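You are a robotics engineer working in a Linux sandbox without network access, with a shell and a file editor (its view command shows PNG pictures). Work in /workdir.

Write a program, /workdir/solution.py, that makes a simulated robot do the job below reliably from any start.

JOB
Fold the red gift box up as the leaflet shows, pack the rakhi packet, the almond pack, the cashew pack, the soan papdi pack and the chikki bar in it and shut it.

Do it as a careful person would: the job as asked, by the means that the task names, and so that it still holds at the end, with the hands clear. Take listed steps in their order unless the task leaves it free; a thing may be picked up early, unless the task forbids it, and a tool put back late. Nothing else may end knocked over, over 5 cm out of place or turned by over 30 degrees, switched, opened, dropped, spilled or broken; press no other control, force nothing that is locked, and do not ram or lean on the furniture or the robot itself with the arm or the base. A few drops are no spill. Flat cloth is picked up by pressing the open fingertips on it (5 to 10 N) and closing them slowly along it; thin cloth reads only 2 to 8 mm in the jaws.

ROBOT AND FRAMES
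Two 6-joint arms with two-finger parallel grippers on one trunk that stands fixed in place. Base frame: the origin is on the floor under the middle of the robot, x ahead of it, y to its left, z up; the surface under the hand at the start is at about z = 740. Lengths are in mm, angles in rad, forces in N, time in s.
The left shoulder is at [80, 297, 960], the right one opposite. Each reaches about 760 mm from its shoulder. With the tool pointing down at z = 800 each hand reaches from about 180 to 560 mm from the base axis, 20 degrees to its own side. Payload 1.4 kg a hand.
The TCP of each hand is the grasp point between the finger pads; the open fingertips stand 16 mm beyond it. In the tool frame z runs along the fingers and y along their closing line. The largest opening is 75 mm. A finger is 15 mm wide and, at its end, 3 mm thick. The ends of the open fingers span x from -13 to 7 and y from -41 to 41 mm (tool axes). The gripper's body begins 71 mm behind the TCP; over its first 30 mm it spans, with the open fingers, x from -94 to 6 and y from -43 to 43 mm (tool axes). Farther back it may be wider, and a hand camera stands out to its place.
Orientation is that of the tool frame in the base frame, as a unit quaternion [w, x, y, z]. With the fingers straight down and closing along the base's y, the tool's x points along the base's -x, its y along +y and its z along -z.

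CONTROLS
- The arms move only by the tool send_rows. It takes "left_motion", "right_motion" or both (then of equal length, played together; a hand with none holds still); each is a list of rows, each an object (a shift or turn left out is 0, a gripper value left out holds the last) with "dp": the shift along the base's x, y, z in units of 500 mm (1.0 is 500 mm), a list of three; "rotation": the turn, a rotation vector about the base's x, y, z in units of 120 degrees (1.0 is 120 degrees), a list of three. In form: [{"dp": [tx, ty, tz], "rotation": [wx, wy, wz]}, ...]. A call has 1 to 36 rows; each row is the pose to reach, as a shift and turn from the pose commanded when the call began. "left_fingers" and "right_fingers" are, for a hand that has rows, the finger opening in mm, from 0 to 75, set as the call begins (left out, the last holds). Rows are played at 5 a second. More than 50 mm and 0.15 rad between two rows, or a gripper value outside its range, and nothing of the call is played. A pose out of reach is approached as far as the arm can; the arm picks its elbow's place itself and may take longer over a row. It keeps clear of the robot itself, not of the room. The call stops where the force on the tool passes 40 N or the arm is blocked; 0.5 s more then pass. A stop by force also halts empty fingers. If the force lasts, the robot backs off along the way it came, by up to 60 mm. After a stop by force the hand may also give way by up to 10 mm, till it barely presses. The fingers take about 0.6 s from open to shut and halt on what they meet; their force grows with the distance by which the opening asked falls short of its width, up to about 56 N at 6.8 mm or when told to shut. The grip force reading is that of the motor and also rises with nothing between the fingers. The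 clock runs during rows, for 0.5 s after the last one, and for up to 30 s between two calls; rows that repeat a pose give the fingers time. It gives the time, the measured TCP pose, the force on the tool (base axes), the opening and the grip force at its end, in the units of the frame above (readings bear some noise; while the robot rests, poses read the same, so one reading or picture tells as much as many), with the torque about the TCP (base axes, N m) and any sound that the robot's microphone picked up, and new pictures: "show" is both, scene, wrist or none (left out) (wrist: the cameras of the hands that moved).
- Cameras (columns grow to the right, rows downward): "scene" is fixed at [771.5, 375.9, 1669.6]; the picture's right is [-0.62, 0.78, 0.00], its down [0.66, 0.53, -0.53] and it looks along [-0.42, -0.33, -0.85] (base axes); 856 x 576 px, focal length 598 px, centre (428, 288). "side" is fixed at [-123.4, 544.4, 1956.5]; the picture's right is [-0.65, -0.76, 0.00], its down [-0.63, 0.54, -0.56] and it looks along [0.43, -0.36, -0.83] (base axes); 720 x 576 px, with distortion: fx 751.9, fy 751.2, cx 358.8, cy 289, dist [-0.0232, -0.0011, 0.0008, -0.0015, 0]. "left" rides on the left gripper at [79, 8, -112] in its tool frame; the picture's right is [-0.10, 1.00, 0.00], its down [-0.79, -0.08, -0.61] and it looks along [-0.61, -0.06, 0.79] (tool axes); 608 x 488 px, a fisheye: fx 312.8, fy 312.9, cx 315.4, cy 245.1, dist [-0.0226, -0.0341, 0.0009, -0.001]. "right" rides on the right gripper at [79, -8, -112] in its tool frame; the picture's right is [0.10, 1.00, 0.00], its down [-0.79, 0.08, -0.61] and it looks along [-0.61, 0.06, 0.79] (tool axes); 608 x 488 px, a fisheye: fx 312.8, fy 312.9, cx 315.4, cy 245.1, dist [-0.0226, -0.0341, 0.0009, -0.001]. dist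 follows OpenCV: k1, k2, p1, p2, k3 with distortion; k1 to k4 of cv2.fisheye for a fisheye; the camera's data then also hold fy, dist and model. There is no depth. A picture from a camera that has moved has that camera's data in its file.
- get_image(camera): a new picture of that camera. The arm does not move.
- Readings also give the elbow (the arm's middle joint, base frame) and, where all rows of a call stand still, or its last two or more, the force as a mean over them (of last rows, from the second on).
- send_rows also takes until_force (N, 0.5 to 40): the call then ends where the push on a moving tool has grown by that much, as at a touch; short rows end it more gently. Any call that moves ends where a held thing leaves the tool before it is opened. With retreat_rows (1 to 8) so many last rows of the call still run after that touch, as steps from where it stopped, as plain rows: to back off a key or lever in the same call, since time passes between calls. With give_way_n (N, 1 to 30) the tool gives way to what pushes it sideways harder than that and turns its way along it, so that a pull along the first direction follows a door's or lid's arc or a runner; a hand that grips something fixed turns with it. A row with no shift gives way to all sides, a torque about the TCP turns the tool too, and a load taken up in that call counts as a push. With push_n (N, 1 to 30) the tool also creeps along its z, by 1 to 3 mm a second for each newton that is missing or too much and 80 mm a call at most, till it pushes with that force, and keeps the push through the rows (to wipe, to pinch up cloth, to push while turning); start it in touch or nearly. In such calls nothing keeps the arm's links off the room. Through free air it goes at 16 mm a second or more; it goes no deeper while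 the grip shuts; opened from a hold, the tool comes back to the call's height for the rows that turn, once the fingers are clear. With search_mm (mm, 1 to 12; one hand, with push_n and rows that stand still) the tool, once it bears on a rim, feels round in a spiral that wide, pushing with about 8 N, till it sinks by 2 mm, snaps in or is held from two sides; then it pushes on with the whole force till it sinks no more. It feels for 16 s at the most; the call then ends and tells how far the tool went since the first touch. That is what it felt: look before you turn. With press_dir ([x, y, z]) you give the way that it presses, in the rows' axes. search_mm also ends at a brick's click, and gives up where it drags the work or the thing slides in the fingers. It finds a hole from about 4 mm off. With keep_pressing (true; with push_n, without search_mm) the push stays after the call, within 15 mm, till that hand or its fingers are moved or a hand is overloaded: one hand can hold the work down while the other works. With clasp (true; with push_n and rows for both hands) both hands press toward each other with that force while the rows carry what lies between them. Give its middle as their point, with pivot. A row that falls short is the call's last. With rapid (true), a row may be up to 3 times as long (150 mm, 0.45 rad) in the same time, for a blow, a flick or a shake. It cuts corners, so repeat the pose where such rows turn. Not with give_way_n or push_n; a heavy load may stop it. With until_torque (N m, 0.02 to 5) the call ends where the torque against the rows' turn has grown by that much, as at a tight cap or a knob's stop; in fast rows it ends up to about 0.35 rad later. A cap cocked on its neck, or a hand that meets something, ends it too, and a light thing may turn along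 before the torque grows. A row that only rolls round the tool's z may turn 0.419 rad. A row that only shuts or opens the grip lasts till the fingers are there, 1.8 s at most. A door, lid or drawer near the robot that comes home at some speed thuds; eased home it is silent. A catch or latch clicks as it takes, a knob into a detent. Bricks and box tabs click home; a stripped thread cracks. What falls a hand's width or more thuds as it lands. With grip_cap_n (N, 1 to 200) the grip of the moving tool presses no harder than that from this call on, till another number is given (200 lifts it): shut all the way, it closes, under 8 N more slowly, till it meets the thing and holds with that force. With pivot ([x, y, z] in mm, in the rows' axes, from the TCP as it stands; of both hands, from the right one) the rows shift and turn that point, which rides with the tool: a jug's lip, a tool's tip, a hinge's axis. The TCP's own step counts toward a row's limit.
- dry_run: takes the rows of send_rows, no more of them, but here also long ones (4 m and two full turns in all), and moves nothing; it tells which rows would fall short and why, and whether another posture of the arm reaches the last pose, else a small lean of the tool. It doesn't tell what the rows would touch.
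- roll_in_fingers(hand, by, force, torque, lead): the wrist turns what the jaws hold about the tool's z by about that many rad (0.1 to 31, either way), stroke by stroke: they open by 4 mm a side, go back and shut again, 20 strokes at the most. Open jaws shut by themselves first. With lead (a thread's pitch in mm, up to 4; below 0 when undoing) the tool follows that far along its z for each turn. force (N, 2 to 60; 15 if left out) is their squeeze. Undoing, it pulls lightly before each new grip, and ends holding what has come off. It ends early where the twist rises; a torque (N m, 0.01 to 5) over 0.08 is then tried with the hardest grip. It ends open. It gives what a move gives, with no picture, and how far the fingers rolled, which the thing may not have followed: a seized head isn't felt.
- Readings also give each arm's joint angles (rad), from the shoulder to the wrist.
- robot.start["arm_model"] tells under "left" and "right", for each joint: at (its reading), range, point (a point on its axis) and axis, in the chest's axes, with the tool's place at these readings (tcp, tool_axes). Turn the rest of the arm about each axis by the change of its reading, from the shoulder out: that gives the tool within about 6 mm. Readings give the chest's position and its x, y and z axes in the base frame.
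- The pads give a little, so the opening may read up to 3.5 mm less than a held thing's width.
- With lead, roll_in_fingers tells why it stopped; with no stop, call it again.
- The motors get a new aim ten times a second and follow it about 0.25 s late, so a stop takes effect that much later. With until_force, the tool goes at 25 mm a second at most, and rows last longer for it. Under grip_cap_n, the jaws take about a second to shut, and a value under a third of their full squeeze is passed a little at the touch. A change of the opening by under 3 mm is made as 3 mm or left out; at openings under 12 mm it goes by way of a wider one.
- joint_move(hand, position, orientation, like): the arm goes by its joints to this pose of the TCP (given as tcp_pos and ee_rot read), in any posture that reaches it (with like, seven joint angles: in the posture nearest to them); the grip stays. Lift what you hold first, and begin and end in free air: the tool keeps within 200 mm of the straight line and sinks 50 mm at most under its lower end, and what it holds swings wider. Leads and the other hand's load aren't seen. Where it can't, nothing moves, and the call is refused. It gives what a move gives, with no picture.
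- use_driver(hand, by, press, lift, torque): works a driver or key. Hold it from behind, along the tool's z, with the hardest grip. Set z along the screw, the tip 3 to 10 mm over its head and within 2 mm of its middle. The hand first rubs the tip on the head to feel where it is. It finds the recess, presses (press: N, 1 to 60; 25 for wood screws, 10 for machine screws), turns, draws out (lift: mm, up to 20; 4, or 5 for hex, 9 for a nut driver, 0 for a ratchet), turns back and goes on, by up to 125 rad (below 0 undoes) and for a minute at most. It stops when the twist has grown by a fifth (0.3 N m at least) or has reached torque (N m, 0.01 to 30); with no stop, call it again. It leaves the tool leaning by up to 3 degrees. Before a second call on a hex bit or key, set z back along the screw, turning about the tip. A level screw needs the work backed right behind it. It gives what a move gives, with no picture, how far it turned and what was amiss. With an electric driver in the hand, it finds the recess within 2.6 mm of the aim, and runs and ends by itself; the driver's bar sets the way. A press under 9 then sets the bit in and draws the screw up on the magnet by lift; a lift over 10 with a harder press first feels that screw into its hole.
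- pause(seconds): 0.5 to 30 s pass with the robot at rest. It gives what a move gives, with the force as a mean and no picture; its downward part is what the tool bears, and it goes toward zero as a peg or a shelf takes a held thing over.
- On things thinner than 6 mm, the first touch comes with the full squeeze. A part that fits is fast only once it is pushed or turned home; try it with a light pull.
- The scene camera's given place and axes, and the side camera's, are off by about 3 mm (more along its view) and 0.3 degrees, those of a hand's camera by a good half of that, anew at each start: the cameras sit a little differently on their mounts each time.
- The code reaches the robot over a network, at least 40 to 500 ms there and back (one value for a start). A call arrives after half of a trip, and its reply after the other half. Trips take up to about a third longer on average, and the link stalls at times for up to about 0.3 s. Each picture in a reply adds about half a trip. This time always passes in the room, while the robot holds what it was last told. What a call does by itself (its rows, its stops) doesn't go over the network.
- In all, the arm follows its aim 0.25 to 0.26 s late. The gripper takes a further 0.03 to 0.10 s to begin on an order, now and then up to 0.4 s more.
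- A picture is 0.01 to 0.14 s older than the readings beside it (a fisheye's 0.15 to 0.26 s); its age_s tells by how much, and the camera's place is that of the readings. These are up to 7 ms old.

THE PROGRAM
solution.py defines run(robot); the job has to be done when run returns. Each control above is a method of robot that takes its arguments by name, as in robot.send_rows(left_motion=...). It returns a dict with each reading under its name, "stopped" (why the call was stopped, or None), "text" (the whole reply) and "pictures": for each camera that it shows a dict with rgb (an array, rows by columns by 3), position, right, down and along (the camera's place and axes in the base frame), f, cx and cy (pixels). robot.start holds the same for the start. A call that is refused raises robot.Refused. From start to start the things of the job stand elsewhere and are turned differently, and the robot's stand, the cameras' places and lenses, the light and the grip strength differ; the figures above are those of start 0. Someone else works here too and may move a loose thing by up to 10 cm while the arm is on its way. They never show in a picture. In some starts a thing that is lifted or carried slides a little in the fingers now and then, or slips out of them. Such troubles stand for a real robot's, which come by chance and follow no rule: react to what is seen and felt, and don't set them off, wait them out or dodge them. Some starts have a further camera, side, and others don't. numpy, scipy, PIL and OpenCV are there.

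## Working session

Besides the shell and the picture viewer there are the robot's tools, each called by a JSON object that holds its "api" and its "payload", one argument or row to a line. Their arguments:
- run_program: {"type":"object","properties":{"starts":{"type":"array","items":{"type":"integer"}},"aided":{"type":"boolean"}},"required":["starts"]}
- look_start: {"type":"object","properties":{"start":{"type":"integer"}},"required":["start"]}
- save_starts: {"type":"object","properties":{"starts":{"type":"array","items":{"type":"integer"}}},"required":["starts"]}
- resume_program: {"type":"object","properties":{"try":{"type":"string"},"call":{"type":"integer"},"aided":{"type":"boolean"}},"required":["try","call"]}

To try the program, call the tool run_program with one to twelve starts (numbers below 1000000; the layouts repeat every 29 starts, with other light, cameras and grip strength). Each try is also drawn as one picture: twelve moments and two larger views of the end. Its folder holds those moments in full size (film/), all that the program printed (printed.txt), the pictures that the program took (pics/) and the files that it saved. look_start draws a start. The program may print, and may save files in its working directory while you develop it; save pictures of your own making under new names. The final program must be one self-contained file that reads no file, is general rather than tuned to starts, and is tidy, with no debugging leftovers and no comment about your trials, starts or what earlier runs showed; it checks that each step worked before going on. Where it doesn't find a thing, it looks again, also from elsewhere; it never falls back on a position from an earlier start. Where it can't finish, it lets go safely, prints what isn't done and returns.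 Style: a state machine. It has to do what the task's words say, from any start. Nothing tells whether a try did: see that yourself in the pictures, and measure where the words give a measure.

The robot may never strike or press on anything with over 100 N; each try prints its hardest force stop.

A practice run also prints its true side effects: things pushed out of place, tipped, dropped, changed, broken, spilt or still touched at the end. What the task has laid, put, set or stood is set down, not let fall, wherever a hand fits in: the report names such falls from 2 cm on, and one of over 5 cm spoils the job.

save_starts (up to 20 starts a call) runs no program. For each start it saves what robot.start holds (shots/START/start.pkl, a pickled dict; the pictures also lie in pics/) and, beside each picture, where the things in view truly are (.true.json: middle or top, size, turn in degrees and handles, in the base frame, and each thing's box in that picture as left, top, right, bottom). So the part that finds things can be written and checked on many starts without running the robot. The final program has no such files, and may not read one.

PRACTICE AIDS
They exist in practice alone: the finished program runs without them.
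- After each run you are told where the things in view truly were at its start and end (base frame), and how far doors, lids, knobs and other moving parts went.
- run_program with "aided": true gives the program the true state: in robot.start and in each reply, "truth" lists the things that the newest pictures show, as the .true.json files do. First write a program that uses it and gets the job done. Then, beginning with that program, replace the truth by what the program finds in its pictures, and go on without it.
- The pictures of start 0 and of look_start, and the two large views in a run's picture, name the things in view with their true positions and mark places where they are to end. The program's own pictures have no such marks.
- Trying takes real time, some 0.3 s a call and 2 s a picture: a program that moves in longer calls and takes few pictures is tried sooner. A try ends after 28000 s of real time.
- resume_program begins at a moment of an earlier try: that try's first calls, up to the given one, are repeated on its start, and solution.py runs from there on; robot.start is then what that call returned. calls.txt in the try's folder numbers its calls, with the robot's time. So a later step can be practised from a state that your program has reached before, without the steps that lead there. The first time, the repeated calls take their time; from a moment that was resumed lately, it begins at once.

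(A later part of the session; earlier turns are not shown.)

```bash
cd /workdir/src; cat f_plan.py c_carton.py
```

```text
from e_arms import *  #DEV
# ---------------------------------------------------------------- planning a step


class Way:
    """Key poses of a hand, the first clear of the work; the tool point that works, a cost and further details."""

    def __init__(self, poses, tip, cost=0.0, **details):
        self.poses, self.tip, self.cost = np.array(poses), tip, cost
        self.__dict__.update(details)


class Step:
    """The ways to do a step, in the frame that is named as its origin.

    touches: what the hand may come near; helper: the other hand's step; force: the push down at the second key pose;
    support: how far from the table's edge the work must stay; swept: boxes that moving card passes through.
    """

    def __init__(self, title, origin, ways, opening, touches=(), helper=None, force=0, support=-np.inf, swept=()):
        self.title, self.origin, self.ways, self.opening, self.touches = title, origin, ways, opening, touches
        self.helper, self.force, self.support, self.swept = helper, force, support, swept
        self.poses, self.tips, self.costs = (np.array([getattr(w, k) for w in ways]) for k in ("poses", "tip", "cost"))


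class Plan:
    """A way, given to an arm."""

    def __init__(self, arm, step, way, score, told):
        self.arm, self.step, self.opening, self.score, self.told = arm, step, step.opening, score, told
        self.__dict__.update(way.__dict__)

    def at(self, poses):
        return self.arm.rig.origin(self.step.origin) @ np.array(poses)

    def hover(self):
        return self.at(self.poses[0])


def lowest_corner(R, across=0.0):
    """The point of a fingertip that is lowest when the tool has these axes."""
    return np.array([0.5 - 5.5 * np.clip(R[2, 0] / 0.15, -1, 1), across, 16])


def upright_axes(headings, tilts):
    return [about(Z, a) @ DOWN @ about(Y, b) for a in rad(headings) for b in rad(tilts)]


def hold_step(spots, force, swept=(), path=np.eye(4)[None]):
    """Pressing the card down at one of the spots (x, y, cost), while the carton goes along a path of poses."""
    ways = []
    for R, (x, y, cost) in product(upright_axes(np.arange(0, 360, 20), [-30, -15, 12, 28]), spots):
        tip = lowest_corner(R)
        hover, down = frame([(x, y, CARD + 55), (x, y, CARD)], R, tip)
        ways.append(Way([hover, *(path @ down), *(path[1:][-1:] @ hover)], tip, cost))
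    return Step("hold the card down", "box", ways, 50, force=force, support=35, swept=swept)


class Planner:
    """Finds which hand can do a step, and how, and brings the hands there."""

    def __init__(self, rig):
        self.rig, self.tracker, self.arms = rig, rig.tracker, rig.arms

    def rank(self, step, arm):
        """The arm's plans that are within its reach and touch nothing else, the best first."""
        origin = self.rig.origin(step.origin)
        poses = origin @ step.poses
        q, margin = self.tracker.joints(arm.hand, poses)
        offset, strain = load_offset(arm.hand, q[:, 1], -Z * step.force, step.tips)
        margin = np.minimum(margin.min(1), np.minimum(q[:, 1] + offset - LOW, HIGH - q[:, 1] - offset).min(1))
        inland = place(poses[:, 1:], step.tips[:, None])[..., 0].min(1) - self.rig.table_edge
        i = np.flatnonzero((margin > 0.02) & (strain < 1.2) & (inland > step.support))
        boxes = self.rig.solids(step.touches) + [(origin @ T, half) for T, half in step.swept]
        room = arm.room(poses[i], step.opening, boxes, tips=not set(step.touches) & set(NAMES)).min(1)
        told = chain(arm.hand, q[i, 1] + offset[i])[0]  # the robot keeps its command clear of itself
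        body = arm.room(told, step.opening, [SHELF], table=0)
        score = 4 * np.minimum(margin[i], 0.25) + np.minimum(room, 14) / 14 - step.costs[i] - strain[i]
        score -= 0.08 * norm(q[i, 0] - arm.aim) + np.maximum(14 - body, 0) / 4
        return [Plan(arm, step, step.ways[i[k]], score[k], told[k]) for k in np.argsort(-score) if room[k] > 2]

    def choose(self, step):
        """The best plan for the step and the helping hand's plan that goes with it; or None."""
        pairs = []
        for arm in self.arms:
            plans = self.rank(step, arm)[:12]
            if not step.helper:
                pairs += [(plan.score, plan, None) for plan in plans[:1]]
                continue
            helps = self.rank(step.helper, arm.other) if plans else []
            scores = np.array([help.score for help in helps])
            poses = np.array([[*help.at(help.poses), help.told] for help in helps])
            found = 0
            for plan in plans if helps else ():
                gap = arm.other.gap_to(poses, step.helper.opening, arm.balls(plan.at(plan.poses), step.opening)).min(1)
                score = plan.score + scores + np.minimum(gap, 40) / 12 - 99 * (gap < 10)
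                if gap.max() >= 10:
                    pairs.append((score.max(), plan, helps[score.argmax()]))
                    helps[score.argmax()].gap = gap[score.argmax()]  #DEV
                    found += 1
                if found == 3:
                    break
        return max(pairs, key=lambda pair: pair[0])[1:] if pairs else None

    def require(self, step):
        pair = self.choose(step)
        if pair is None:
            raise OutOfReach(step)
        return pair

    def take_up(self, step):
        """Brings the hands over their work, and one that holds the card down onto it; returns their plans."""
        pair = plan, helper = self.require(step)
        arm, other = plan.arm, plan.arm.other
        note(step.title, "", plan, helper)  #DEV
        arm.regain()
        other.regain()
        if not helper:
            if arm.gap_to(plan.at(plan.poses), plan.opening, other.balls()).min() < 30:
                other.park()
            arm.travel(plan.hover(), plan.opening, rest=1, look=True)
            self.rig.verify()
            return pair
        first, second = helper, plan
        if other.gap_to(helper.hover(), 75, arm.balls()) < arm.gap_to(plan.hover(), 75, other.balls()):
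            first, second = plan, helper
        first.arm.travel(first.hover(), first.opening)
        nodes = second.arm.route(second.hover(), 75)
        if nodes is None:
            first.arm.park()
            second.arm.travel(second.hover(), second.opening)
            second, nodes = first, first.arm.route(first.hover(), 75)
        if nodes is None:
            raise Trouble("the arms are in each other's way")
        second.arm.follow(nodes, rest=1, fingers=second.opening, look=True)
        self.rig.verify()
        if helper.step.force:
            self.press(helper)
        return pair

    def press(self, plan):
        down, force = plan.at(plan.poses[1]), plan.step.force
        if not plan.arm.glide([shifted(down, Z * 12), down, down], [NO_FORCE, NO_FORCE, -Z * force], plan.tip, 15, rest=0):
            raise Trouble("the pressing hand was stopped")
        log("  press", plan.arm.hand, force, plan.arm.force)  #DEV
        if plan.arm.force[2] < force * 0.6 - 7:
            raise Trouble("the pressing hand does not bear on the card")

    def let_go(self, plan, **how):
        arm = plan.arm
        arm.glide([arm.goal, shifted(arm.goal, Z * 10), shifted(arm.goal, Z * 60)], tip=plan.tip, **{"rest": 0, **how})


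class OutOfReach(Trouble):
    def __init__(self, step):
        super().__init__("the hands cannot get there to " + step.title)
        self.step = step


from b_cam import *  #DEV
# ---------------------------------------------------------------- the carton
# Box frame: origin on the table under the middle of the floor, y toward the lid.

CARD = 2.8
WALL = 53.1
TOP = 6.7


def mirrored(half):
    return half + [(-x, y) for x, y in half[::-1]]


def cut_blank():
    """For each panel: its parent, its outline, the middle of its crease and the way from there to its free edge."""
    tab = [(39.5, -198.3), (40.5, -201.3), (71.5, -201.3), (72.5, -198.3)]
    panels = {
        "floor": (None, mirrored([(101.5, -86.6), (101.5, 86.5)]), None, None),
        "front": ("floor", mirrored([(102.5, -139.7), (102.5, -86.6)]), (0, -86.6), (0, -1)),
        "top": ("front", mirrored([(99, -146.4), (99.5, -139.7)]), (0, -139.7), (0, -1)),
        "inner": ("top", mirrored(tab + [(96, -198.3), (99, -146.4)]), (0, -146.4), (0, -1)),
        "back": ("floor", mirrored([(101.3, 86.5), (101.3, 139.5)]), (0, 86.5), (0, 1)),
        "lid": ("back", mirrored([(97.2, 139.5), (97.2, 302.7)]), (0, 139.5), (0, 1)),
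        "flap": ("lid", mirrored([(93, 302.7), (80.5, 347.6)]), (0, 302.7), (0, 1)),
    }
    side = [(101.5, -83.3), (154.7, -83.3), (154.7, 83.3), (101.5, 83.3)]
    ear = [(105, 83.3), (152.8, 83.3), (152.8, 124), (143.3, 143.6), (105, 143.6)]
    wing = [(97.2, 146), (104, 147.3), (112, 152.3), (121, 160.5), (131, 174), (142.2, 195), (142.2, 278.5),
            (97.2, 296.5)]
    for s, sign in ((1, "+"), (-1, "-")):
        panels["side" + sign] = ("floor", np.multiply(side, (s, 1)), (s * 101.5, 0), (s, 0))
        for e, name in ((-1, "fore"), (1, "aft")):
            panels[name + sign] = ("side" + sign, np.multiply(ear, (s, e)), (s * 128.9, e * 83.3), (0, e))
        panels["wing" + sign] = ("lid", np.multiply(wing, (s, 1)), (s * 97.2, 236), (s, 0))
    return panels


class Panel:
    def __init__(self, name, parent, outline, crease, way):
        self.name, self.parent, self.outline = name, parent, np.array(outline, float)
        low, high = self.outline.min(0), self.outline.max(0)
        self.middle, self.half = np.append((low + high) / 2, 0), np.append(high - low, CARD) / 2
        corners = np.pad(self.outline, ((0, 0), (0, 1)))
        self.rim = np.vstack([np.linspace(a, b, int(norm(b - a) / 25) + 1, endpoint=False)
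                              for a, b in zip(corners, np.roll(corners, -1, 0))])
        self.mask = np.zeros((1200, 700), "u1")
        cv2.fillPoly(self.mask, [np.round((self.outline + [175, 220]) * 32).astype("i4")], 1, shift=4)
        if parent:
            way = np.append(way, 0.0)
            self.crease = frame(np.append(crease, 0), np.c_[way, np.cross(Z, way), Z])
            self.length = ((self.outline - crease) @ way[:2]).max() - 3 * (name == "inner")  # less its tabs

    def covers(self, points):
        i = np.clip(np.round((points[:, :2] + [175, 220]) * 2), 0, [699, 1199]).astype(int)
        return self.mask[i[:, 1], i[:, 0]] > 0


PANELS = {name: Panel(name, *data) for name, data in cut_blank().items()}
NAMES = list(PANELS)
FOLDS = NAMES[1:]
SLOT = np.array([(39.5, -82.2), (39.5, -77.6), (72.5, -77.6), (72.5, -82.2)])


def lineage(name):
    return [name] + lineage(PANELS[name].parent) if name else []


def family(name):
    return [other for other in NAMES if name in lineage(other)]


def cut_edges(step=5.0):
    """Points along the blank's cut edges: panel number, place, outward normal."""
    rows = []
    loops = [(i, panel.outline, 1) for i, panel in enumerate(PANELS.values())]
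    for i, loop, outward in loops + [(0, SLOT * (s, 1), -1) for s in (1, -1)]:
        after = np.roll(loop, -1, 0)
        hand = outward * np.sign(np.sum(loop[:, 0] * after[:, 1] - loop[:, 1] * after[:, 0]))
        for a, b in zip(loop, after):
            count = int(norm(b - a) / step)
            normal = unit(b - a)[::-1] * (hand, -hand)
            rows += [(i, *(a + (b - a) * (k + 0.5) / count), 0, *normal, 0) for k in range(count)]
    rows = np.array(rows)
    beyond = rows[:, 1:4] + rows[:, 4:]
    free = ~np.any([p.covers(beyond) & (rows[:, 0] != i) for i, p in enumerate(PANELS.values())], 0)
    return rows[free, 0].astype(int), rows[free, 1:4], rows[free, 4:]


EDGE_PANEL, EDGE_POINT, EDGE_NORMAL = cut_edges()
MOVES_WITH = np.array([[fold in lineage(name) for fold in FOLDS] for name in NAMES])


def panel_frames(box, angles):
    """For each panel the pose that takes its points on the flat blank into the room."""
    frames = {"floor": shifted(box, Z * CARD / 2)}
    for name in FOLDS:
        crease = PANELS[name].crease
        fold = frame(crease[:3, 3], about(crease[:3, 1], -angles[name]), crease[:3, 3])
        frames[name] = frames[PANELS[name].parent] @ fold
    return frames


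def card_depth(frames, eye, rays):
    """How far each ray goes till it meets the carton."""
    depth = np.full(len(rays), np.inf)
    for name, T in frames.items():
        start, way = local(T, eye), rays @ T[:3, :3]
        face = np.sign(start[2]) * CARD / 2
        t = np.clip((face - start[2]) / np.where(abs(way[:, 2]) < 1e-6, 1e-6, way[:, 2]), -1, 1e4)
        meets = (t > 0) & (t < depth) & PANELS[name].covers(start + way * t[:, None])
        depth[meets] = t[meets]
    return depth


def rest_angle(folded):
    """Where a crease springs back to after it has been folded that far."""
    return 0.58 * np.maximum(folded - rad(12), 0)


def crease_moment(name, angle, rest):
    """What it takes (N mm) to hold a crease at an angle; a side bears on its ears when it is folded far over."""
    width = 2 * abs(PANELS[name].crease[:3, 1]) @ PANELS[name].half
    strain = np.clip(angle - np.maximum(rest, rest_angle(angle)), 0, None) + rad(7)
    return width * strain + ("side" in name) * 1750 * np.clip(angle - rad(136), 0, rad(24))


def panel_boxes(frames, names):
    """The panels as boxes: pose and half size."""
    return [(frames[name] @ frame(PANELS[name].middle), PANELS[name].half) for name in names]
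```

```bash
cd /workdir/src; cat map.py st.py; python3 map.py pS-,fS-,e-,a-,e+,a+ "[375,385,395,405]" "[0,12,26,40]"
```

```text
from st import *
import sys
rig.table_edge=138
A={'side+':90,'side-':90,'fore+':90,'fore-':90,'aft+':88,'aft-':88,'front':90,'top':90,'inner':90}
def fo(n,h,last): return lambda: fold_step(n,h,f.edge(n,h),t.angles[h],rad(last),False)
S0={'top':2,'inner':8}; S1={**S0,'side-':86,'fore-':-30,'aft-':-30}; S2={**S1,'side+':86,'fore+':-30,'aft+':-30}
E={**A,'front':0,'top':2,'inner':8}
W={**A,'wing-':95,'wing+':95}
steps={'pI':({},lambda:pry_step('inner')),'pS-':(S0,lambda:pry_step('side-')),'fS-':({**S0,'side-':9},fo('side-','side-',163)),
'pS+':(S1,lambda:pry_step('side+')),'fS+':({**S1,'side+':10},fo('side+','side+',163)),
'e-':(S2,lambda:ear_step('fore-',rad(-30))),'a-':({**S2,'fore-':88},lambda:ear_step('aft-',rad(-30))),'e+':({**S2,'fore-':88,'aft-':88},lambda:ear_step('fore+',rad(-30))),'a+':({**E,'aft+':-30},lambda:ear_step('aft+',rad(-30))),
'fFr':(E,fo('inner','front',80)),'tuck':({**E,'front':35},lambda:tuck_step(t.angles)),
'pW-':(A,lambda:pry_step('wing-')),'fW-':({**A,'wing-':10},fo('wing-','wing-',171)),'pW+':({**A,'wing-':95},lambda:pry_step('wing+')),'fW+':({**A,'wing-':95,'wing+':10},fo('wing+','wing+',171)),
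'pF':(W,lambda:pry_step('flap')),'fF':({**W,'flap':10},fo('flap','flap',142)),'lift':({**W,'flap':76},lambda:lift_step(t.angles)),'shut':({**W,'flap':76,'back':16},lambda:shut_step(t.angles))}
xs=eval(sys.argv[2]); ys=eval(sys.argv[3])
for k in sys.argv[1].split(','):
    a,mk=steps[k]; print(k,'x=',xs)
    for y in ys:
        row=[]
        for x in xs: state(x,y,181.5,**a); row.append(sc(mk()))
        print(f'{y:4d}',' '.join(f'{r:>10}' for r in row),flush=True)
# planning study helpers
from mock import *
globals().update({k:v for k,v in vars(S).items() if not k.startswith('__')})
os.makedirs('/tmp/m',exist_ok=True); os.chdir('/tmp/m')
job=S.Job(Mock(12)); S.RIG=rig=job.rig; f=job.folder; t=rig.tracker; rig.table_edge=238
def state(x,y,yaw=180,**a):
    t.assume([0,1,2],[x,y,rad(yaw)],[1,1,.01])
    for n in FOLDS: t.assume_fold(n,rad(a.get(n,0)),0.01)
def sc(step):
    p=f.choose(step); return '-' if p is None else f"{p[0].arm.hand[0]}{p[0].score:.1f}"+(f"/{p[1].score:.1f}" if p[1] else '')
pS- x= [375, 385, 395, 405]
   0      r-0.3      r-0.3      r-0.3      l-0.4
  12      l-0.3      l-0.4      l-0.3      l-0.3
  26      l-0.0      l-0.2      l-0.2      l-0.2
  40       l0.1      l-0.1      l-0.1      l-0.0
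fS- x= [375, 385, 395, 405]
   0   l1.0/1.1   l0.7/1.1   l0.4/1.1  l-0.0/1.1
  12   l1.2/1.1   l0.8/1.1   l0.5/1.1   l0.1/1.1
  26   l1.2/1.1   l0.9/1.1   l0.6/1.1   l0.2/1.0
  40   l1.2/1.1   l1.0/1.0   l0.7/1.0   l0.4/1.0
e- x= [375, 385, 395, 405]
   0   l0.3/1.6   l0.4/1.6   l0.4/1.6   l0.1/1.6
  12   l0.4/1.6   l0.5/1.6   l0.4/1.6   l0.2/1.6
  26   l0.6/1.6   l0.6/1.6   l0.4/1.6   l0.3/1.6
  40   l0.7/1.6   l0.7/1.6   l0.4/1.6   l0.5/1.6
a- x= [375, 385, 395, 405]
   0   r0.5/1.5   r0.3/1.5   r0.3/1.5   r0.3/1.5
  12   r0.4/1.5   r0.1/1.5   r0.2/1.5   r0.2/1.5
  26   r0.3/1.5   r0.0/1.5   r0.1/1.5   r0.1/1.5
  40   r0.1/1.6  r-0.1/1.5  r-0.1/1.5  r-0.1/1.5
e+ x= [375, 385, 395, 405]
   0  l-0.2/1.6  l-0.1/1.6  l-0.0/1.6   l0.0/1.6
  12   l0.1/1.6   l0.2/1.6   l0.3/1.6   l0.4/1.6
  26   l0.4/1.6   l0.5/1.6   l0.5/1.6   l0.6/1.6
  40   l0.7/1.6   l0.7/1.6   l0.8/1.6   l0.9/1.6
a+ x= [375, 385, 395, 405]
   0   r0.7/1.5   r0.8/1.5   r0.8/1.5   r0.9/1.4
  12   r0.5/1.5   r0.6/1.5   r0.6/1.5   r0.7/1.5
  26   r0.2/1.5   r0.3/1.5   r0.4/1.5   r0.4/1.5
  40  r-0.0/1.5   r0.1/1.5   r0.1/1.5   r0.2/1.5
```

```bash
cd /workdir/src; cat j_see.py
```

```text
from i_pack import *  #DEV
# ---------------------------------------------------------------- finding things

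# Two sets of places to look from: x, y outward, z and the tilt ahead.
LOOKOUTS = (((380, 110, 980, 12), (420, 330, 1010, 28), (320, 300, 950, -10)),
            ((340, 130, 950, -5), (430, 160, 1010, 30), (390, 330, 980, 10)))
# The hue of each pack (degrees, against the table's colour): middle, spread; least and most saturation.
HUES = {"rakhi packet": (80, 12, 0.3, 2), "soan papdi pack": (140, 35, 0.1, 2), "chikki bar": (48, 16, 0.45, 2),
        "almond pack": (22, 20, 0.12, 0.55)}
# The leaflet's board, and spots (along, up) on its red pictures and on the white between them.
BOARD, BOARD_LEAN = np.array([420.0, 297]), rad(28)
PICTURES = [(a, 222) for a in range(-162, 163, 81)] + [(a, 134) for a in range(-81, 163, 81)]
PICTURES += [(a + b, 45 + c) for a in (-101, 101) for b, c in ((-18, 0), (18, 0), (0, 18), (0, -18))]
BLANKS = [(a, b) for a in range(-162, 163, 81) for b in (183, 275)] + [(a, 45) for a in (-180, -40, 20, 185)]
BLANKS += [(-162, 134), (-140, 90), (140, 95)]


def ground(xs, ys, step, z=TABLE):
    """A level grid of points."""
    return np.stack(np.meshgrid(np.arange(*xs, step), np.arange(*ys, step), [z], indexing="ij"), -1)[:, :, 0]


def lattice(*spans):
    """All combinations of offsets, each from minus its span to plus its span in so many steps."""
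    return np.array(list(product(*(np.linspace(-span, span, count) if count > 1 else [0] for span, count in spans))))


def ramp(value, low, high):
    return np.clip((value - low) / (high - low), 0, 1)


def stencil(polygons, heading, step):
    """A square mask of the polygons, turned about its middle."""
    radius = int(max(norm(polygon).max() for polygon in polygons) / step) + 1
    mask = np.zeros((2 * radius + 1,) * 2, "u1")
    for polygon in polygons:
        corners = (polygon @ about(Z, heading)[:2, :2].T)[:, ::-1] / step + radius
        cv2.fillPoly(mask, [np.round(corners * 16).astype("i4")], 1, shift=4)
    return mask.astype("f4")


def best_matches(evidence, grid, headings, kernel):
    """For each heading the place (x, y, z, heading) where its kernel answers most, and that answer."""
    places, answers = [], []
    for heading in headings:
        answer = cv2.filter2D(evidence.astype("f4"), -1, kernel(heading), borderType=cv2.BORDER_CONSTANT)
        places.append([*grid.reshape(-1, 3)[answer.argmax()], heading])
        answers.append(answer.max())
    return np.array(places), np.array(answers)


def card_evidence(colour):
    """Plus one for red card, minus one for anything else that is not black."""
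    return np.where(redness(colour) > 0.3, 1.0, -1.0 * (colour.max(-1) > 55))


def fold_trials(name):
    """Angles to try for a crease: alone, and along with those of the creases that spring back with it."""
    low = -60 if name[:-1] in ("fore", "aft") else 0
    trials = [{name: angle} for angle in rad(np.arange(low, 121, 5))]
    beyond = {"front": ("top", "inner"), "back": ("lid",)}.get(name)
    for angle, next_angle in product(rad(np.arange(0, 101, 10)), repeat=2) if beyond else ():
        trials.append({name: angle, **dict.fromkeys(beyond, next_angle)})
    return trials


def pack_evidence(name, tones):
    """How much each cell of a map of tones looks like the pack's top."""
    if name in HUES:
        hue, spread, least, most = HUES[name]
        off, saturation = abs(deg(np.arctan2(tones[..., 1], tones[..., 0])) - hue), norm(tones[..., :2])
        return ramp(off, spread + 5, spread - 5) * ramp(saturation, least / 2, least) * ramp(saturation, most + 0.2, most)
    soft = cv2.GaussianBlur(tones, (0, 0), 2)
    print_contrast = cv2.GaussianBlur(abs(tones - soft)[..., 2], (0, 0), 1.5)
    return ramp(print_contrast, 0.025, 0.08) * ramp(norm(soft[..., :2]), 0.25, 0.15) * ramp(soft[..., 2], -0.7, -0.35)


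class Finder:
    """Finds the carton, its folds, the packs and the furniture in pictures."""

    def __init__(self, rig):
        self.rig, self.tracker, self.white = rig, rig.tracker, {}

    def look_around(self, lookouts):
        views = []
        for arm, (x, y, z, tilt) in product(self.rig.arms, lookouts):
            arm.travel(frame([x, y * SIDE[arm.hand], z], DOWN @ about(Y, -rad(tilt))), 75, rest=1, look=True)
            views.append(self.rig.views[-1])
        return views + self.rig.snap()

    def refit(self, views):
        for view in sorted(views, key=lambda view: view.name in HANDS):
            self.rig.see(view)
        return agreement(views)

    def find_carton(self, views):
        """Looks for the carton, folded as it is thought to be, all over the table."""
        grid, before = ground((100, 900), (-700, 700), 6), self.tracker.snapshot()
        evidence = sum(card_evidence(view.colours(grid)) * ~self.rig.hidden(view, grid) for view in views)
        frames = panel_frames(np.eye(4), self.tracker.angles)
        outlines = [place(T, PANELS[name].rim)[:, :2] for name, T in frames.items()]
        headings = rad(np.arange(0, 360, 4))
        places, answers = best_matches(evidence, grid, headings, lambda heading: stencil(outlines, heading, 6))
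        fits = [(sum(view.found for view in views), before)] if self.rig.tracking else []
        for _ in range(2):  # the blank's two ends look much alike
            x, y, _, heading = places[answers.argmax()]
            answers[abs(wrap(headings - heading)) < 0.8] = -np.inf
            self.tracker.restore(before)
            self.tracker.assume([0, 1, 2], [x, y, heading], [12, 12, 0.06])
            self.refit(views)
            fits.append((sum(view.found for view in views), self.tracker.snapshot()))
        log("find_carton", [f[0] for f in fits])  #DEV
        self.tracker.restore(max(fits, key=lambda fit: fit[0])[1])
        self.refit(views)

    def silhouette(self, view):
        """A function that tells how many square mm of red a set of panel frames explains in the view."""
        height, width = view.rgb.shape[:2]
        pixels = ground((1.5, width), (1.5, height), 3)[..., :2].swapaxes(0, 1)
        rays = view.rays(pixels)
        points = view.eye + rays * ((view.eye[2] - TABLE) / np.maximum(-rays[..., 2:], 0.15))
        evidence = card_evidence(view.sample(pixels)) * ~self.rig.hidden(view, points)
        evidence *= (3 * np.minimum(norm(points - view.eye), norm(self.tracker.box[:3, 3] - view.eye) + 200) / view.focal[0]) ** 2

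        def explained(frames):
            mask = np.zeros(evidence.shape, "u1")
            for name, T in frames.items():
                corners = view.project(place(T, PANELS[name].rim)) / 3 - 0.5
                cv2.fillPoly(mask, [np.round(corners * 16).astype("i4")], 1, shift=4)
            return evidence[mask > 0].sum()

        return explained

    def scan_folds(self, views, names):
        """Tries all angles of these creases against the views' silhouettes; returns those that are not as thought."""
        views, changed = [self.silhouette(view) for view in views], {}
        for name in names:
            angles = {**self.tracker.angles, **changed}
            trials = [{name: angles[name]}, *fold_trials(name)]
            gains = np.array([sum(explained(self.tracker.frames(**{**changed, **trial})) for explained in views)
                              for trial in trials])
            off = np.array([max(abs(angle - angles[crease]) for crease, angle in trial.items()) for trial in trials])
            area = sum(4 * PANELS[member].half[:2].prod() for member in family(name))
            gains = (gains - gains[0]) / area - 0.03 * off
            log("  scan", name, round(deg(angles[name])), "->", astr({k: deg(v) for k, v in trials[gains.argmax()].items()}), round(gains.max(), 3))  #DEV
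            if gains.max() > 0.12 and off[gains.argmax()] > rad(8):
                changed.update(trials[gains.argmax()])
        return changed

    def check_folds(self, views, names):
        """Corrects those of the creases that stand otherwise than thought; tells whether the views then agree."""
        changed = self.scan_folds(views, names)
        if changed:
            self.tracker.loosen(2)
            for name, angle in changed.items():
                self.tracker.assume_fold(name, angle, rad(6))
            self.refit(views)
        return agreement(views) > 0.66

    def tones(self, view, points):
        """Colours against the table's, as logarithms: red over green, green over blue, and brightness."""
        c = np.log((view.colours(points) + 8) / (self.white[view.name] + 8))
        return np.stack([c[..., 0] - c[..., 1], c[..., 1] - c[..., 2], c.mean(-1)], -1)

    def learn_white(self, views):
        grid, samples = ground((360, 620), (-380, 600), 12), {}
        for view in views:
            colours = view.colours(grid)[~self.rig.hidden(view, grid)]
            samples.setdefault(view.name, []).extend([*colours[redness(colours) < 0.2], (130, 130, 120)])
        self.white = {name: np.median(rows, 0).astype("f4") for name, rows in samples.items()}

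    def table_border(self, views, grid):
        """The row of the grid at which the table's colour ends all along, and how clearly it does."""
        profile = np.zeros(len(grid) - 2)
        for view in views:
            tones = self.tones(view, grid) * (3, 3, 1)
            tones[self.rig.hidden(view, grid) | (tones[..., 0] > 0.5)] = np.nan
            steps = np.ma.masked_invalid(tones[2:] - tones[:-2])
            step = norm(np.ma.median(steps, 1).filled(0)) * ramp(steps[..., 0].count(1), 8, 30)
            profile += ramp(step, 0.06, 0.4)
        return grid[profile.argmax() + 1, 0], profile.max() - np.median(profile)

    def find_table(self, views):
        """Finds the table's near edge, and the wall at its right end."""
        edge, clearness = self.table_border(views, ground((120, 420), (-400, 600), 4))
        log("table", edge[0], round(clearness, 2))  #DEV
        self.rig.table_edge = edge[0] if clearness > 1.5 else SHELF[0][0, 3] + SHELF[1][0]  # else it is under the shelf
        foot, clearness = self.table_border(views, ground((self.rig.table_edge, 720), (-760, -380), 4).swapaxes(0, 1))
        log("wall", foot[1], round(clearness, 2))  #DEV
        if clearness > 0.6:
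            self.rig.furniture["wall"] = frame([500, foot[1] - 192, 1000]), np.array([700, 200, 700])

    def find_leaflet(self, views):
        spots = np.array([(up * np.sin(BOARD_LEAN), a, up * np.cos(BOARD_LEAN)) for a, up in PICTURES + BLANKS])
        weights = np.r_[np.ones(len(PICTURES)), -np.ones(len(BLANKS))] / len(PICTURES)
        best = np.array([780, 0, TABLE, 0])
        for offsets in (lattice((260, 27), (500, 46), (0, 1), (0.8, 11)), lattice((20, 9), (20, 9), (0, 1), (0.16, 9))):
            points = place(level_poses(best + offsets)[:, None], spots)
            answers = sum((ramp(redness(view.colours(points)), 0.08, 0.2) * view.shows(view.project(points))) @ weights
                          for view in views)
            answers *= box_gap((best + offsets)[:, None, :3], 0, panel_boxes(self.tracker.frames(), NAMES)) > 20
            best = best + offsets[answers.argmax()]
        log("leaflet", best[:2], deg(best[3]), round(answers.max(), 2))  #DEV
        if answers.max() > 0.9:
            middle = frame(np.zeros(3), about(Y, BOARD_LEAN), (-20, 0, -BOARD[1] / 2))
            self.rig.furniture["leaflet"] = level_poses(best) @ middle, np.array([26, *(BOARD / 2 + 6)])

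    def fit_pack(self, pack, views, turn=0.2):
        """Fits the pack's edges to the views near where it is thought to be; returns its pose and their sharpness."""
        spots, normals, frames = *pack.edges(), self.tracker.frames()
        best = np.append(pack.pose[:3, 3], heading_of(pack.pose))
        points, sights = place(pack.pose, spots), []
        for view in views:
            shown = ~self.rig.hidden(view, points, [pack.name])
            shown &= (spots[:, 2] > 0) | ((normals @ local(pack.pose, view.eye)) > norm(pack.size))
            shown &= card_depth(frames, view.eye, unit(points - view.eye)) > norm(points - view.eye) - 12
            if shown[spots[:, 2] > 0].mean() > 0.55:
                sights.append((view, shown, norm(best[:3] - view.eye) / view.focal[0]))
        if not sights:
            return pack.pose, 0.0
        for reach, count, heights, turn in ((16, 9, 1, turn), (4, 7, 5, 0.08), (1.5, 5, 5, 0.025)):
            places = best + lattice((reach, count), (reach, count), (reach, heights), (turn, max(int(turn / 0.08), 5)))
            poses, total, weight = level_poses(places)[:, None], 0, 0
            for view, shown, pixel in sights:
                across = normals[shown] * max(reach / 5, 0.8 * pixel)
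                inside, outside = (np.log(view.colours(place(poses, spots[shown] + s * across)) + 8) for s in (-1, 1))
                contrast = norm(inside - outside)
                total, weight = total + (contrast / (contrast + 0.25)).sum(1) / pixel, weight + shown.sum() / pixel
            sharpness = total / weight - 0.001 * (places[:, 2] - pack.pose[2, 3]) ** 2
            best = places[sharpness.argmax()]
        return level_poses(best), sharpness.max()

    def find_packs(self, views, names):
        """Looks for these packs all over the table; those that are not found are no longer known."""
        known = {name: self.rig.packs.pop(name, None) or Pack(name, None) for name in names}
        grid = ground((self.rig.table_edge - 30, 900), (-650, 750), 3, TABLE + 19)
        sights = [(self.tones(view, grid), ~self.rig.hidden(view, grid)) for view in views]
        for name in sorted(names, key=lambda name: [*HUES, name].index(name)):
            evidence = sum(pack_evidence(name, tones) * shown for tones, shown in sights)
            evidence /= np.maximum(sum(shown for _, shown in sights), min(len(views), 2))
            evidence *= box_gap(grid[..., None, :], 0, self.rig.solids(NAMES)) > 6
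            corners = np.array([(-1, -1), (1, -1), (1, 1), (-1, 1)]) * SIZES[name][:2] / 2

            def kernel(heading):
                outer = stencil([corners + 12 * np.sign(corners)], heading, 3)
                inner = cv2.erode(outer, cv2.getStructuringElement(cv2.MORPH_ELLIPSE, (9, 9)), borderValue=0)
                return inner / inner.sum() - 0.6 * (outer - inner) / (outer - inner).sum()

            places, answers = best_matches(evidence, grid, rad(np.arange(0, 180, 12)), kernel)
            pack = known[name]
            pack.seat, pack.pose = None, level_poses(places[answers.argmax()] - (0, 0, pack.size[2] / 2, 0))
            pack.pose, sharpness = self.fit_pack(pack, views, np.pi / 2)
            pack.dev = answers.max(), sharpness  #DEV
            log("find_pack", name, pack.pose[:3, 3], round(answers.max(), 2), round(sharpness, 2))  #DEV
            if answers.max() > 0.2 and sharpness > 0.36:
                self.rig.packs[name] = pack

    def confirm(self, pack, views):
        """Finds the pack where it is thought to be, or else anywhere; tells whether it was found."""
        for least, more in ((0.5, list), (0.44, self.rig.snap)):
            views = views + more()
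            pose, sharpness = self.fit_pack(pack, views)
            log("  confirm", pack.name, pose[:3, 3] - pack.pose[:3, 3], round(sharpness, 2))  #DEV
            if sharpness > least:
                pack.pose = pose
                return True
        self.find_packs(views, [pack.name])
        return pack.name in self.rig.packs

    def check_packs(self, views):
        """Looks again for the loose packs whose places the views show empty."""
        loose = [pack for pack in self.rig.packs.values() if pack.seat is None]
        gone = [pack.name for pack in loose if 0 < self.fit_pack(pack, views)[1] < 0.33]
        if gone:
            log("gone", gone)  #DEV
            self.find_packs(views, gone)
```

```bash
cd /workdir/src; cat fl.py; cat x_dev.py | head -75
```

```text
import sys,glob,re
pat=sys.argv[1]; keys=sys.argv[2].split(',')
for f in sorted(sum((glob.glob(f'/workdir/runs/{r}*/out.txt') for r in sys.argv[3:]),[])):
    L=open(f).read().split('\n')
    for i,l in enumerate(L):
        m=re.match(r'(\d+) t=\d+ ('+pat+r'\S*)  (l|r)\w+ score (\S+) at (\[.*?\]) z (\[.*?\])',l)
        if not m: continue
        out=[]; ck=[k for k in L[:i] if ' CK ' in k][-1]
        for k in L[i+1:]:
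            if ' CK ' in k: break
            n=re.match(r'\d+   (\w+)[ \d]* (\[.*?\]) aim (\[.*?\]) w (\S+) g (\S+) F (\[.*?\]) tr \S+ \S+ (.*?)(\[|$)',k)
            if n and n[1] in keys: out.append(f"{n[1]} {n[2]} g{n[5]} {n[7]}")
        nxt=[k for k in L[i:] if ' CK ' in k]
        name=m[2].split()[-1].lower(); res=re.search(re.escape(name)+r'=(\S+)',nxt[0]) if nxt else None
        print(re.sub(' +',' ',' '.join([f.split('/')[-2].replace('_start',':'),m[1],name,m[3],m[4],re.search(r'\[.*?\]',ck)[0],m[5],m[6],'=>',res[1] if res else '0','|',*out])).replace('. ',' ').replace('.]',']'))
import pickle,time,os,io
np.set_printoptions(precision=1,suppress=True,linewidth=220,legacy='1.25')
RIG=None; N=[0]
TN={'front':'front wall','top':'wall top','inner':'inner wall','back':'back wall','lid':'lid','flap':'lid flap'}
for s_,w_ in(('+','right'),('-','left')): TN.update({'side'+s_:w_+' side','fore'+s_:w_+' front ear','aft'+s_:w_+' back ear','wing'+s_:w_+' lid wing'})
def log(*a):
    with open('out.txt','a') as f: print(N[0],*a,file=f)
def truth(r): return {x['name'].replace('red gift box ',''):x for x in (r['truth']['things'] if isinstance(r['truth'],dict) else r['truth'])} if 'truth' in r else {}
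def tang(r): t=truth(r); return {k:t[v]['now'] for k,v in TN.items() if v in t and 'now' in t[v]}
def astr(A): return ' '.join(f'{k}={v:.0f}' for k,v in A.items() if abs(v)>1.5)
def tpose(t): return frame(t['centre'],about(Z,rad(t['yaw'])))
def perr(p):
    t=truth(RIG.reply).get(p.name); m=90 if p.size[0]==p.size[1] else 180
    return t and f"err {p.pose[:3,3]-t['centre']} {(deg(heading_of(p.pose))-t['yaw']+m/2)%m-m/2:.0f} tilt {t['tilt']}"
def record(rig,order,r):
    N[0]+=1
    d={k:v for k,v in rig.reply.items() if k not in('pictures','arm_model')}
    d['pictures']={c:{**p,'rgb':cv2.imencode('.jpg',p['rgb'],[cv2.IMWRITE_JPEG_QUALITY,97,cv2.IMWRITE_JPEG_SAMPLING_FACTOR,cv2.IMWRITE_JPEG_SAMPLING_FACTOR_444])[1]} for c,p in (r.get('pictures') or {}).items()}
    d['n']=N[0]; d['tag']=''; d['kw']={k:v for k,v in order.items() if 'motion' not in k}
    if d['pictures']: d['state']=rig.tracker.snapshot(); d['packs']={k:(p.pose,p.size) for k,p in rig.packs.items()}; d['furniture']=dict(rig.furniture)
    with open('log.pkl','ab') as f: pickle.dump(d,f)
    for l in r.get('text','').split('\n'):
        if any(w in l.lower() for w in('click','thud','sound','crack','left the','slid')): log('HEARD',l[:150])
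def seen(rig,view):
    A=tang(rig.reply); t=rig.tracker; b=truth(rig.reply).get('red gift box')
    if hasattr(view,'logged') or not rig.tracking: return
    view.logged=1
    bad=' '.join(f'{k}={deg(t.angles[k]):.0f}/{v:.0f}' for k,v in A.items() if abs(deg(t.angles[k])-v)>3.5)
    log('see',view.name,f'{view.found}/{view.expected}','LOW' if agreement([view])<.68 else '',b and (t.x[:2]-b['centre'][:2]),b and round(deg(wrap(t.x[2]-rad(b['yaw']))),1),bad)
def held(packer,arm,pack):
    pose,sh=packer.finder.fit_pack(pack,RIG.views[-1:]); t=truth(RIG.reply).get(pack.name); R=arm.pose[:3,:3].T
    log('  held fit',R@(pose[:3,3]-pack.pose[:3,3]),round(sh,2),'true',t and R@(t['centre']-pack.pose[:3,3]),t and t['tilt'])
def placed(packer,pack,plan): log('PLACED',pack.name,pack.pose[:3,3],'off',pack.pose[:3,3]-plan.at(plan.spot)[:3,3],'seat',pack.seat is not None and pack.seat[:3,3],perr(pack))
def note(tag,name,a,b=None):
    r=RIG.reply
    if isinstance(a,Plan):
        f=lambda p:f"{p.arm.hand} score {p.score:.2f} at {local(RIG.tracker.box,p.at(p.poses[1])[:3,3]).round()} z {p.at(p.poses[1])[:3,2].round(2).tolist()} x {p.at(p.poses[1])[:3,0].round(1).tolist()}"
        log(f"t={r['time_s']:.0f}",tag.upper(),name,f(a),'' if b is None else f'| {f(b)} gap {b.gap:.0f}')
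    else:
        H=RIG.origin(name) if b is not None else RIG.tracker.box; b=TIP if b is None else b
        bx=truth(r).get('red gift box',{})
        log(' ',tag,local(H,place(a.pose,b)),'aim',local(H,place(a.goal,b)),'w',a.opening,'g',a.squeeze,'F',(H[:3,:3].T@a.force).round(),'tr %.0f %.2f'%apart(a.sent,read_pose(a.hand,r)),astr({k:v for k,v in tang(r).items() if name in NAMES and k in family(name)+lineage(name) or name=='front' and k[:4] in('side','fore')}),bx.get('centre',''),bx.get('yaw',''),perr(RIG.packs[name]) if name in RIG.packs else '')
class Pk(pickle.Pickler):
    def persistent_id(s,o):
        if o is RIG.robot: return 'robot'
        if o is RIG.views: return 'views'
        if isinstance(o,State): return 'S'+o.name
        if isinstance(o,type) and globals().get(o.__name__) is o and o.__module__==__name__: return 'C'+o.__name__
class Up(pickle.Unpickler):
    def persistent_load(s,i): return s.robot if i=='robot' else [] if i=='views' else State[i[1:]] if i[0]=='S' else globals()[i[1:]]
def passing(job,state):
    if state is State.CLEAR or state is State.RECOVER:
        RIG.reply={k:v for k,v in RIG.reply.items() if k!='pictures'}
        if not os.path.exists(f'ck_{N[0]}.pkl'):
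            with open(f'ck_{N[0]}.pkl','wb') as f: Pk(f).dump((job,state))
            t=job.tracker; log('CK',job.stage.name,t.x[:2].round(),round(deg(wrap(t.x[2]))),astr({k:deg(v) for k,v in t.angles.items()}))
    if state is State.RECOVER and job.tries['recover']>=STOP_RECOVER: return State.WITHDRAW
    if state.name==UNTIL: return State.WITHDRAW
    if UNTIL=='ONE' and job.tries['tuck in the front']>=1: return State.WITHDRAW
    return state
def run(robot):
    global RIG
    FROM=FROMS.get(os.getcwd().split('start')[-1])
    if FROM:
        with open(f'/workdir/runs/{FROM[0]}/ck_{FROM[1]}.pkl','rb') as f: u=Up(f); u.robot=robot; job,state=u.load()
        N[0]=int(FROM[1]); RIG=job.rig; STOP_RECOVER_=job.tries['recover']=0
    else:
        job=Job(robot); RIG=job.rig; state=State.SURVEY; N[0]=-1; record(RIG,{},robot.start)
    job.run(state)
    log('END',job.stage.name,'t',RIG.reply['time_s'],dict(job.tries))
```

```bash
cd /workdir/src; python3 fl.py "PRY UP THE SIDE\S" land,nip 04 05 | cut -c1-210 | grep -v "^$" | tail -50
```

```text
041:33 60 side- l -0.25 [413 29] [-125 -58 18] [-0.04, -0.0, -1.0] => 7 |
041:41 79 side- l -0.32 [408 28] [-125 -58 18] [-0.04, -0.0, -1.0] => 5 |
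041:41 91 side- l -0.14 [411 30] [-125 -58 18] [-0.04, -0.0, -1.0] => 7 |
041:41 114 side+ l 0.90 [407 30] [125 -57 18] [0.04, 0.0, -1.0] => 13 |
041:49 112 side+ r -0.81 [407 -30] [125 -56 18] [-0.05, 0.21, -0.98] => 3 |
041:49 122 side+ r -0.78 [408 -30] [125 -56 18] [-0.05, 0.21, -0.98] => 6 |
041:49 134 side+ r -0.76 [408 -30] [125 -56 18] [-0.05, 0.21, -0.98] => 8 |
044:29 82 side- l -0.13 [387 27] [-125 -58 18] [-0.04, -0.0, -1.0] => 7 | land [53.1 60.6 -9.9] g0.1 nip [ 49 60.3 -15.4] g12.0 
044:29 107 side+ l 1.20 [388 29] [125 -57 18] [0.04, 0.0, -1.0] => 10 | land [ 62.7 -59.8 -6 ] g0.0 nip [ 58.2 -61.8 -8.4] g14.0 
044:31 80 side- l 0.02 [405 31] [-125 -58 18] [-0.04, 0.0, -1.0] => 8 | land [54.2 62.3 -8.3] g0.1 nip [ 51.3 65.3 -13.8] g8.5 
044:33 61 side- l -0.06 [410 27] [-125 -58 18] [-0.04, -0.0, -1.0] => 8 | land [56.7 61.6 -6.7] g0.0 nip [ 51 62.6 -11.4] g13.4 
044:36 69 side- l -1.00 [415 22] [-125 -56 18] [-0.04, -0.21, -0.98] => 4 | land [54.9 62.2 -8.3] g0.0 nip [ 49.6 64.9 -12.5] g12.1 
044:36 80 side- l -0.87 [415 22] [-125 -56 18] [-0.04, -0.21, -0.98] => 7 | land [56.4 62.2 -8.7] g0.1 side-=6 nip [ 49.7 63.3 -13 ] g12.8 side-=6 
044:36 107 side+ r 0.37 [413 23] [125 57 18] [0.04, 0.0, -1.0] => 13 | land [62.5 60.2 -8.2] g0.1 nip [ 58.6 61.8 -11.6] g13.4 
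044:37 79 side- l -0.03 [382 27] [-125 -55 18] [-0.03, -0.21, -0.98] => 10 | land [57.1 59.1 -6.9] g0.2 nip [ 51.3 59.8 -13.1] g13.7 
044:37 104 side+ l 1.36 [382 28] [125 -57 18] [0.04, 0.0, -1.0] => 13 | land [ 63.1 -59.3 -5.7] g0.0 nip [ 59.4 -60.8 -8.2] g14.6 
044:49 107 side+ r -0.81 [407 -29] [125 -56 18] [-0.04, 0.21, -0.98] => 6 | land [ 57.9 -61.8 -7.6] g0.0 nip [ 51.4 -65.4 -11.6] g8.6 
044:49 121 side+ r -0.80 [409 -29] [125 -56 18] [-0.05, 0.21, -0.98] => 7 | land [ 56.4 -61.6 -7.4] g0.1 side+=6 nip [ 49.1 -63.5 -11.3] g9.1 side+=6 
054:30 56 side- l -0.13 [407 28] [-125 -58 18] [-0.04, 0.0, -1.0] => 7 | land [57.3 60.7 -7.4] g0.1 nip [ 50.7 60.5 -13.7] g13.6 
054:30 83 side+ l 0.84 [406 30] [125 -57 18] [0.04, 0.0, -1.0] => 13 | land [ 63.4 -59.1 -5 ] g0.0 nip [ 60 -60.3 -8.3] g14.1 
054:31 86 side- l -0.10 [403 29] [-125 -58 18] [-0.04, 0.0, -1.0] => 8 | land [55.5 59.2 -7.1] g0.1 nip [ 49.9 60.6 -13.6] g10.7 
054:33 50 side- l -0.25 [415 32] [-125 -58 18] [-0.04, -0.0, -1.0] => 7 | land [56.5 60.2 -6.1] g0.0 nip [ 51.3 60.9 -11.3] g13.9 
054:34 45 side- l -0.20 [409 28] [-125 -58 18] [-0.04, -0.0, -1.0] => 5 | land [56.7 60 -6.2] g0.1 nip [48.5 60.2 -7.9] g14.3 side-=2 
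054:34 58 side- l -0.07 [409 29] [-125 -58 18] [-0.04, -0.0, -1.0] => 9 | land [58 59.5 -5.9] g0.2 side-=7 nip [ 49.2 60.6 -11.5] g12.0 side-=7 
054:34 84 side+ l 0.64 [406 28] [125 -57 18] [0.04, 0.0, -1.0] => 11 | land [ 59.4 -57.7 -3.3] g0.1 nip [ 56.5 -59.9 -4.4] g15.0 
054:36 68 side- l -1.15 [417 24] [-125 -56 18] [-0.04, -0.21, -0.98] => 8 | land [58.8 61.7 -7.4] g0.0 nip [ 53 64.5 -11.8] g10.2 
054:36 98 side+ r 0.24 [418 25] [125 55 18] [0.04, 0.21, -0.98] => 13 | land [63.3 61.5 -5.8] g0.2 nip [ 60.1 64.6 -10.6] g14.8 
054:38 61 side- l -0.38 [410 28] [-125 -58 18] [-0.04, -0.0, -1.0] => 5 | land [57.1 60.1 -5.2] g0.1 nip [ 51.5 61.6 -10.2] g13.7 
054:38 72 side- l -0.95 [413 30] [-125 -56 18] [-0.04, -0.21, -0.98] => 8 | land [58.3 61.5 -5.7] g0.1 side-=6 nip [ 49.9 62.8 -12.1] g11.3 side-=6 
054:40 75 side- l -1.11 [410 30] [-125 -56 18] [-0.05, -0.21, -0.98] => 7 | land [57.5 61.6 -4.6] g0.1 nip [49.3 63.2 -8.6] g8.2 
054:49 107 side+ r -0.89 [406 -28] [125 -56 18] [-0.04, 0.21, -0.98] => 4 | land [ 57 -62.8 -8.1] g0.1 nip [ 51.1 -65.5 -12.6] g11.5 
054:49 118 side+ r -0.77 [407 -28] [125 -56 18] [-0.04, 0.21, -0.98] => 6 | land [ 55 -63.2 -8.1] g0.0 side+=5 nip [ 50.2 -66 -12.4] g9.4 side+=5 
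054:49 131 side+ r -0.75 [405 -28] [125 -56 18] [-0.04, 0.21, -0.98] => 11 | land [ 58.2 -63.3 -8.5] g0.1 side+=8 nip [ 50.6 -65.5 -12.5] g11.1 side+=8 
```

```bash
cd /workdir/runs; for s in 30 31 40; do grep -B3 -A2 "OUT OF REACH" 054_start$s/out.txt | grep -E "CK|OUT|reloc" | cut -c1-200; done; grep -n -A40 "TUCK IN" 054_start31/out.txt | grep -vE "settle|see " | cut -c1-230 | head -40
```

```text
279 CK EARS [414.  25.] 178 inner=9 side+=81 fore+=89 aft+=-39 side-=69 fore-=89 aft-=85
279 OUT OF REACH the hands cannot get there to fold the ear aft+
279 relocate (0, -25, 3) 0.44
222 CK EARS [404.  31.] 179 top=3 inner=5 side+=76 fore+=87 aft+=-38 side-=68 fore-=89 aft-=83
222 OUT OF REACH the hands cannot get there to fold the ear aft+
222 relocate (0, -25, 3) 0.48
222 t=446 PICK UP THE CHIKKI BAR  right score 1.34 at [-187.  357.   21.] z [0.53, 0.0, -0.85] x [-0.8, 0.0, -0.5] 
132 CK EARS [410.  28.] 177 inner=6 side+=88 fore+=-39 aft+=-39 side-=78 fore-=88 aft-=-28
132 OUT OF REACH the hands cannot get there to fold the ear aft-
132 relocate (-12, -25, 0) -0.12
338:279 t=569 TUCK IN THE FRONT  left score 1.96 at [  -0. -220.   67.] z [0.02, -0.24, -0.97] x [-1.0, -0.1, 0.0] | right score 1.13 at [22. 72. 20.] z [0.36, 0.35, -0.87] x [-0.6, -0.6, -0.5] gap 39
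340-282   press right 18 [ 1.1  0.9 18.6]
343-284   sweep [ 7.7  0.3 99.9] aim [ 8.4  0.  98.1] w 51.8 g 0.1 F [2. 2. 0.] tr 7 0.01 front=75 top=11 inner=14 side+=87 fore+=88 fore-=89 [396.0, 3.0, 741.0] -176.0 
344-285   sweep [-34.8   0.1  84.8] aim [-36.6   0.   80.2] w 51.8 g 0.1 F [3. 1. 5.] tr 13 0.00 front=90 top=24 inner=24 side+=87 fore+=90 fore-=90 [396.0, 3.0, 741.0] -176.0 
345-286   sweep [-44.9  -1.6  44.8] aim [-44.7   0.   44.3] w 52.2 g 1.1 F [-2. -1.  4.] tr 24 0.07 front=90 top=76 inner=24 side+=88 fore+=90 fore-=93 [396.0, 3.0, 741.0] -176.0 
346-287   down [-42.4   0.5  33.9] aim [-44.   0.  36.] w 44.3 g 0.4 F [1. 1. 3.] tr 16 0.05 front=88 top=94 inner=23 side+=90 fore+=90 fore-=90 [396.0, 3.0, 741.0] -176.0 
347-288 HEARD stopped in row 2 (left hand): the held thing left the tool; the commanded pose is now the measured one
348-288 STOP stopped in row 2 (left hand): the held thing left the tool; the commanded pose is now the measured one []
349-288   trail [[18.22, 0.05]]
350-289   down [-33.2   0.5  28.1] aim [-34.   0.  28.] w 33.4 g 2.5 F [1. 2. 6.] tr 19 0.04 front=88 top=97 inner=35 side+=90 fore+=90 fore-=90 [396.0, 3.0, 741.0] -176.0 
351-290   down [-33.1   0.3  19.5] aim [-34.   0.  16.] w 33.4 g 1.9 F [3. 2. 6.] tr 19 0.03 front=88 top=97 inner=45 side+=90 fore+=90 fore-=90 [396.0, 3.0, 741.0] -176.0 
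352-291   down [-33.1   0.3   2.5] aim [-34.   0.   5.] w 33.4 g 2.8 F [-1.  1.  4.] tr 17 0.03 front=89 top=97 inner=55 side+=90 fore+=90 fore-=90 [396.0, 3.0, 741.0] -176.0 
353-292   down [-7.2 -1.6  2.1] aim [-8.  0.  6.] w 9.1 g 13.3 F [-1. -0.  0.] tr 5 0.02 front=90 top=70 inner=110 side+=89 fore+=90 fore-=90 [396.0, 2.0, 742.0] -176.0 
354-293   down [-7.4 -1.6 -0.4] aim [-8.  0.  8.] w 8.6 g 32.2 F [-2. -1.  8.] tr 23 0.06 front=90 top=70 inner=110 side+=89 fore+=90 fore-=90 [396.0, 2.0, 741.0] -176.0 
355-294   down [-7.1 -1.5 -1.7] aim [-8.  0.  6.] w 8.6 g 32.6 F [-1.  1. 15.] tr 41 0.09 front=90 top=71 inner=110 side+=89 fore+=90 fore-=90 [396.0, 2.0, 741.0] -176.0 
356-295   down [-7.5 -0.9  1.8] aim [-8.  0.  8.] w 8.6 g 32.5 F [ 1.  1. -2.] tr 6 0.00 front=90 top=71 inner=110 side+=89 fore+=90 fore-=90 [396.0, 2.0, 742.0] -176.0 
357-296   down [-32.5  -0.2  10.8] aim [-34.   0.  14.] w 66.2 g 0.1 F [-2. -2. -1.] tr 6 0.02 front=90 top=70 inner=109 side+=89 fore+=90 fore-=90 [396.0, 2.0, 741.0] -176.0 
361-301   scan front 90 -> front=90 0.002
362-301   scan top 90 -> top=90 0.0
363-301   scan inner 90 -> inner=90 0.0
364-301 CK FRONT [395.  -0.] -176 front=90 top=90 inner=90 side+=89 fore+=90 aft+=86 side-=88 fore-=90 aft-=83
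365-301 t=606 CLICK THE TABS HOME  left score 1.36 at [ -0. -83.  72.] z [0.0, 0.0, -1.0] x [-1.0, -0.1, 0.0] 
366-302 resync left [ 2.5  1.2 -2.4]
371-308   press left 27 [ 0.4 -0.4 28.7]
372-308   click [-2.6 -0.1 48. ] aim [-4.   0.  55.1] w 0.0 g 40.0 F [-0. -0. 29.] tr 77 0.16 front=90 top=70 inner=108 side+=89 fore+=90 side-=88 fore-=90 [396.0, 2.0, 741.0] -176.0 
376-311   scan front 89 -> front=90 0.002
377-311   scan top 90 -> top=90 0.0
378-311   scan inner 90 -> inner=90 0.0
```

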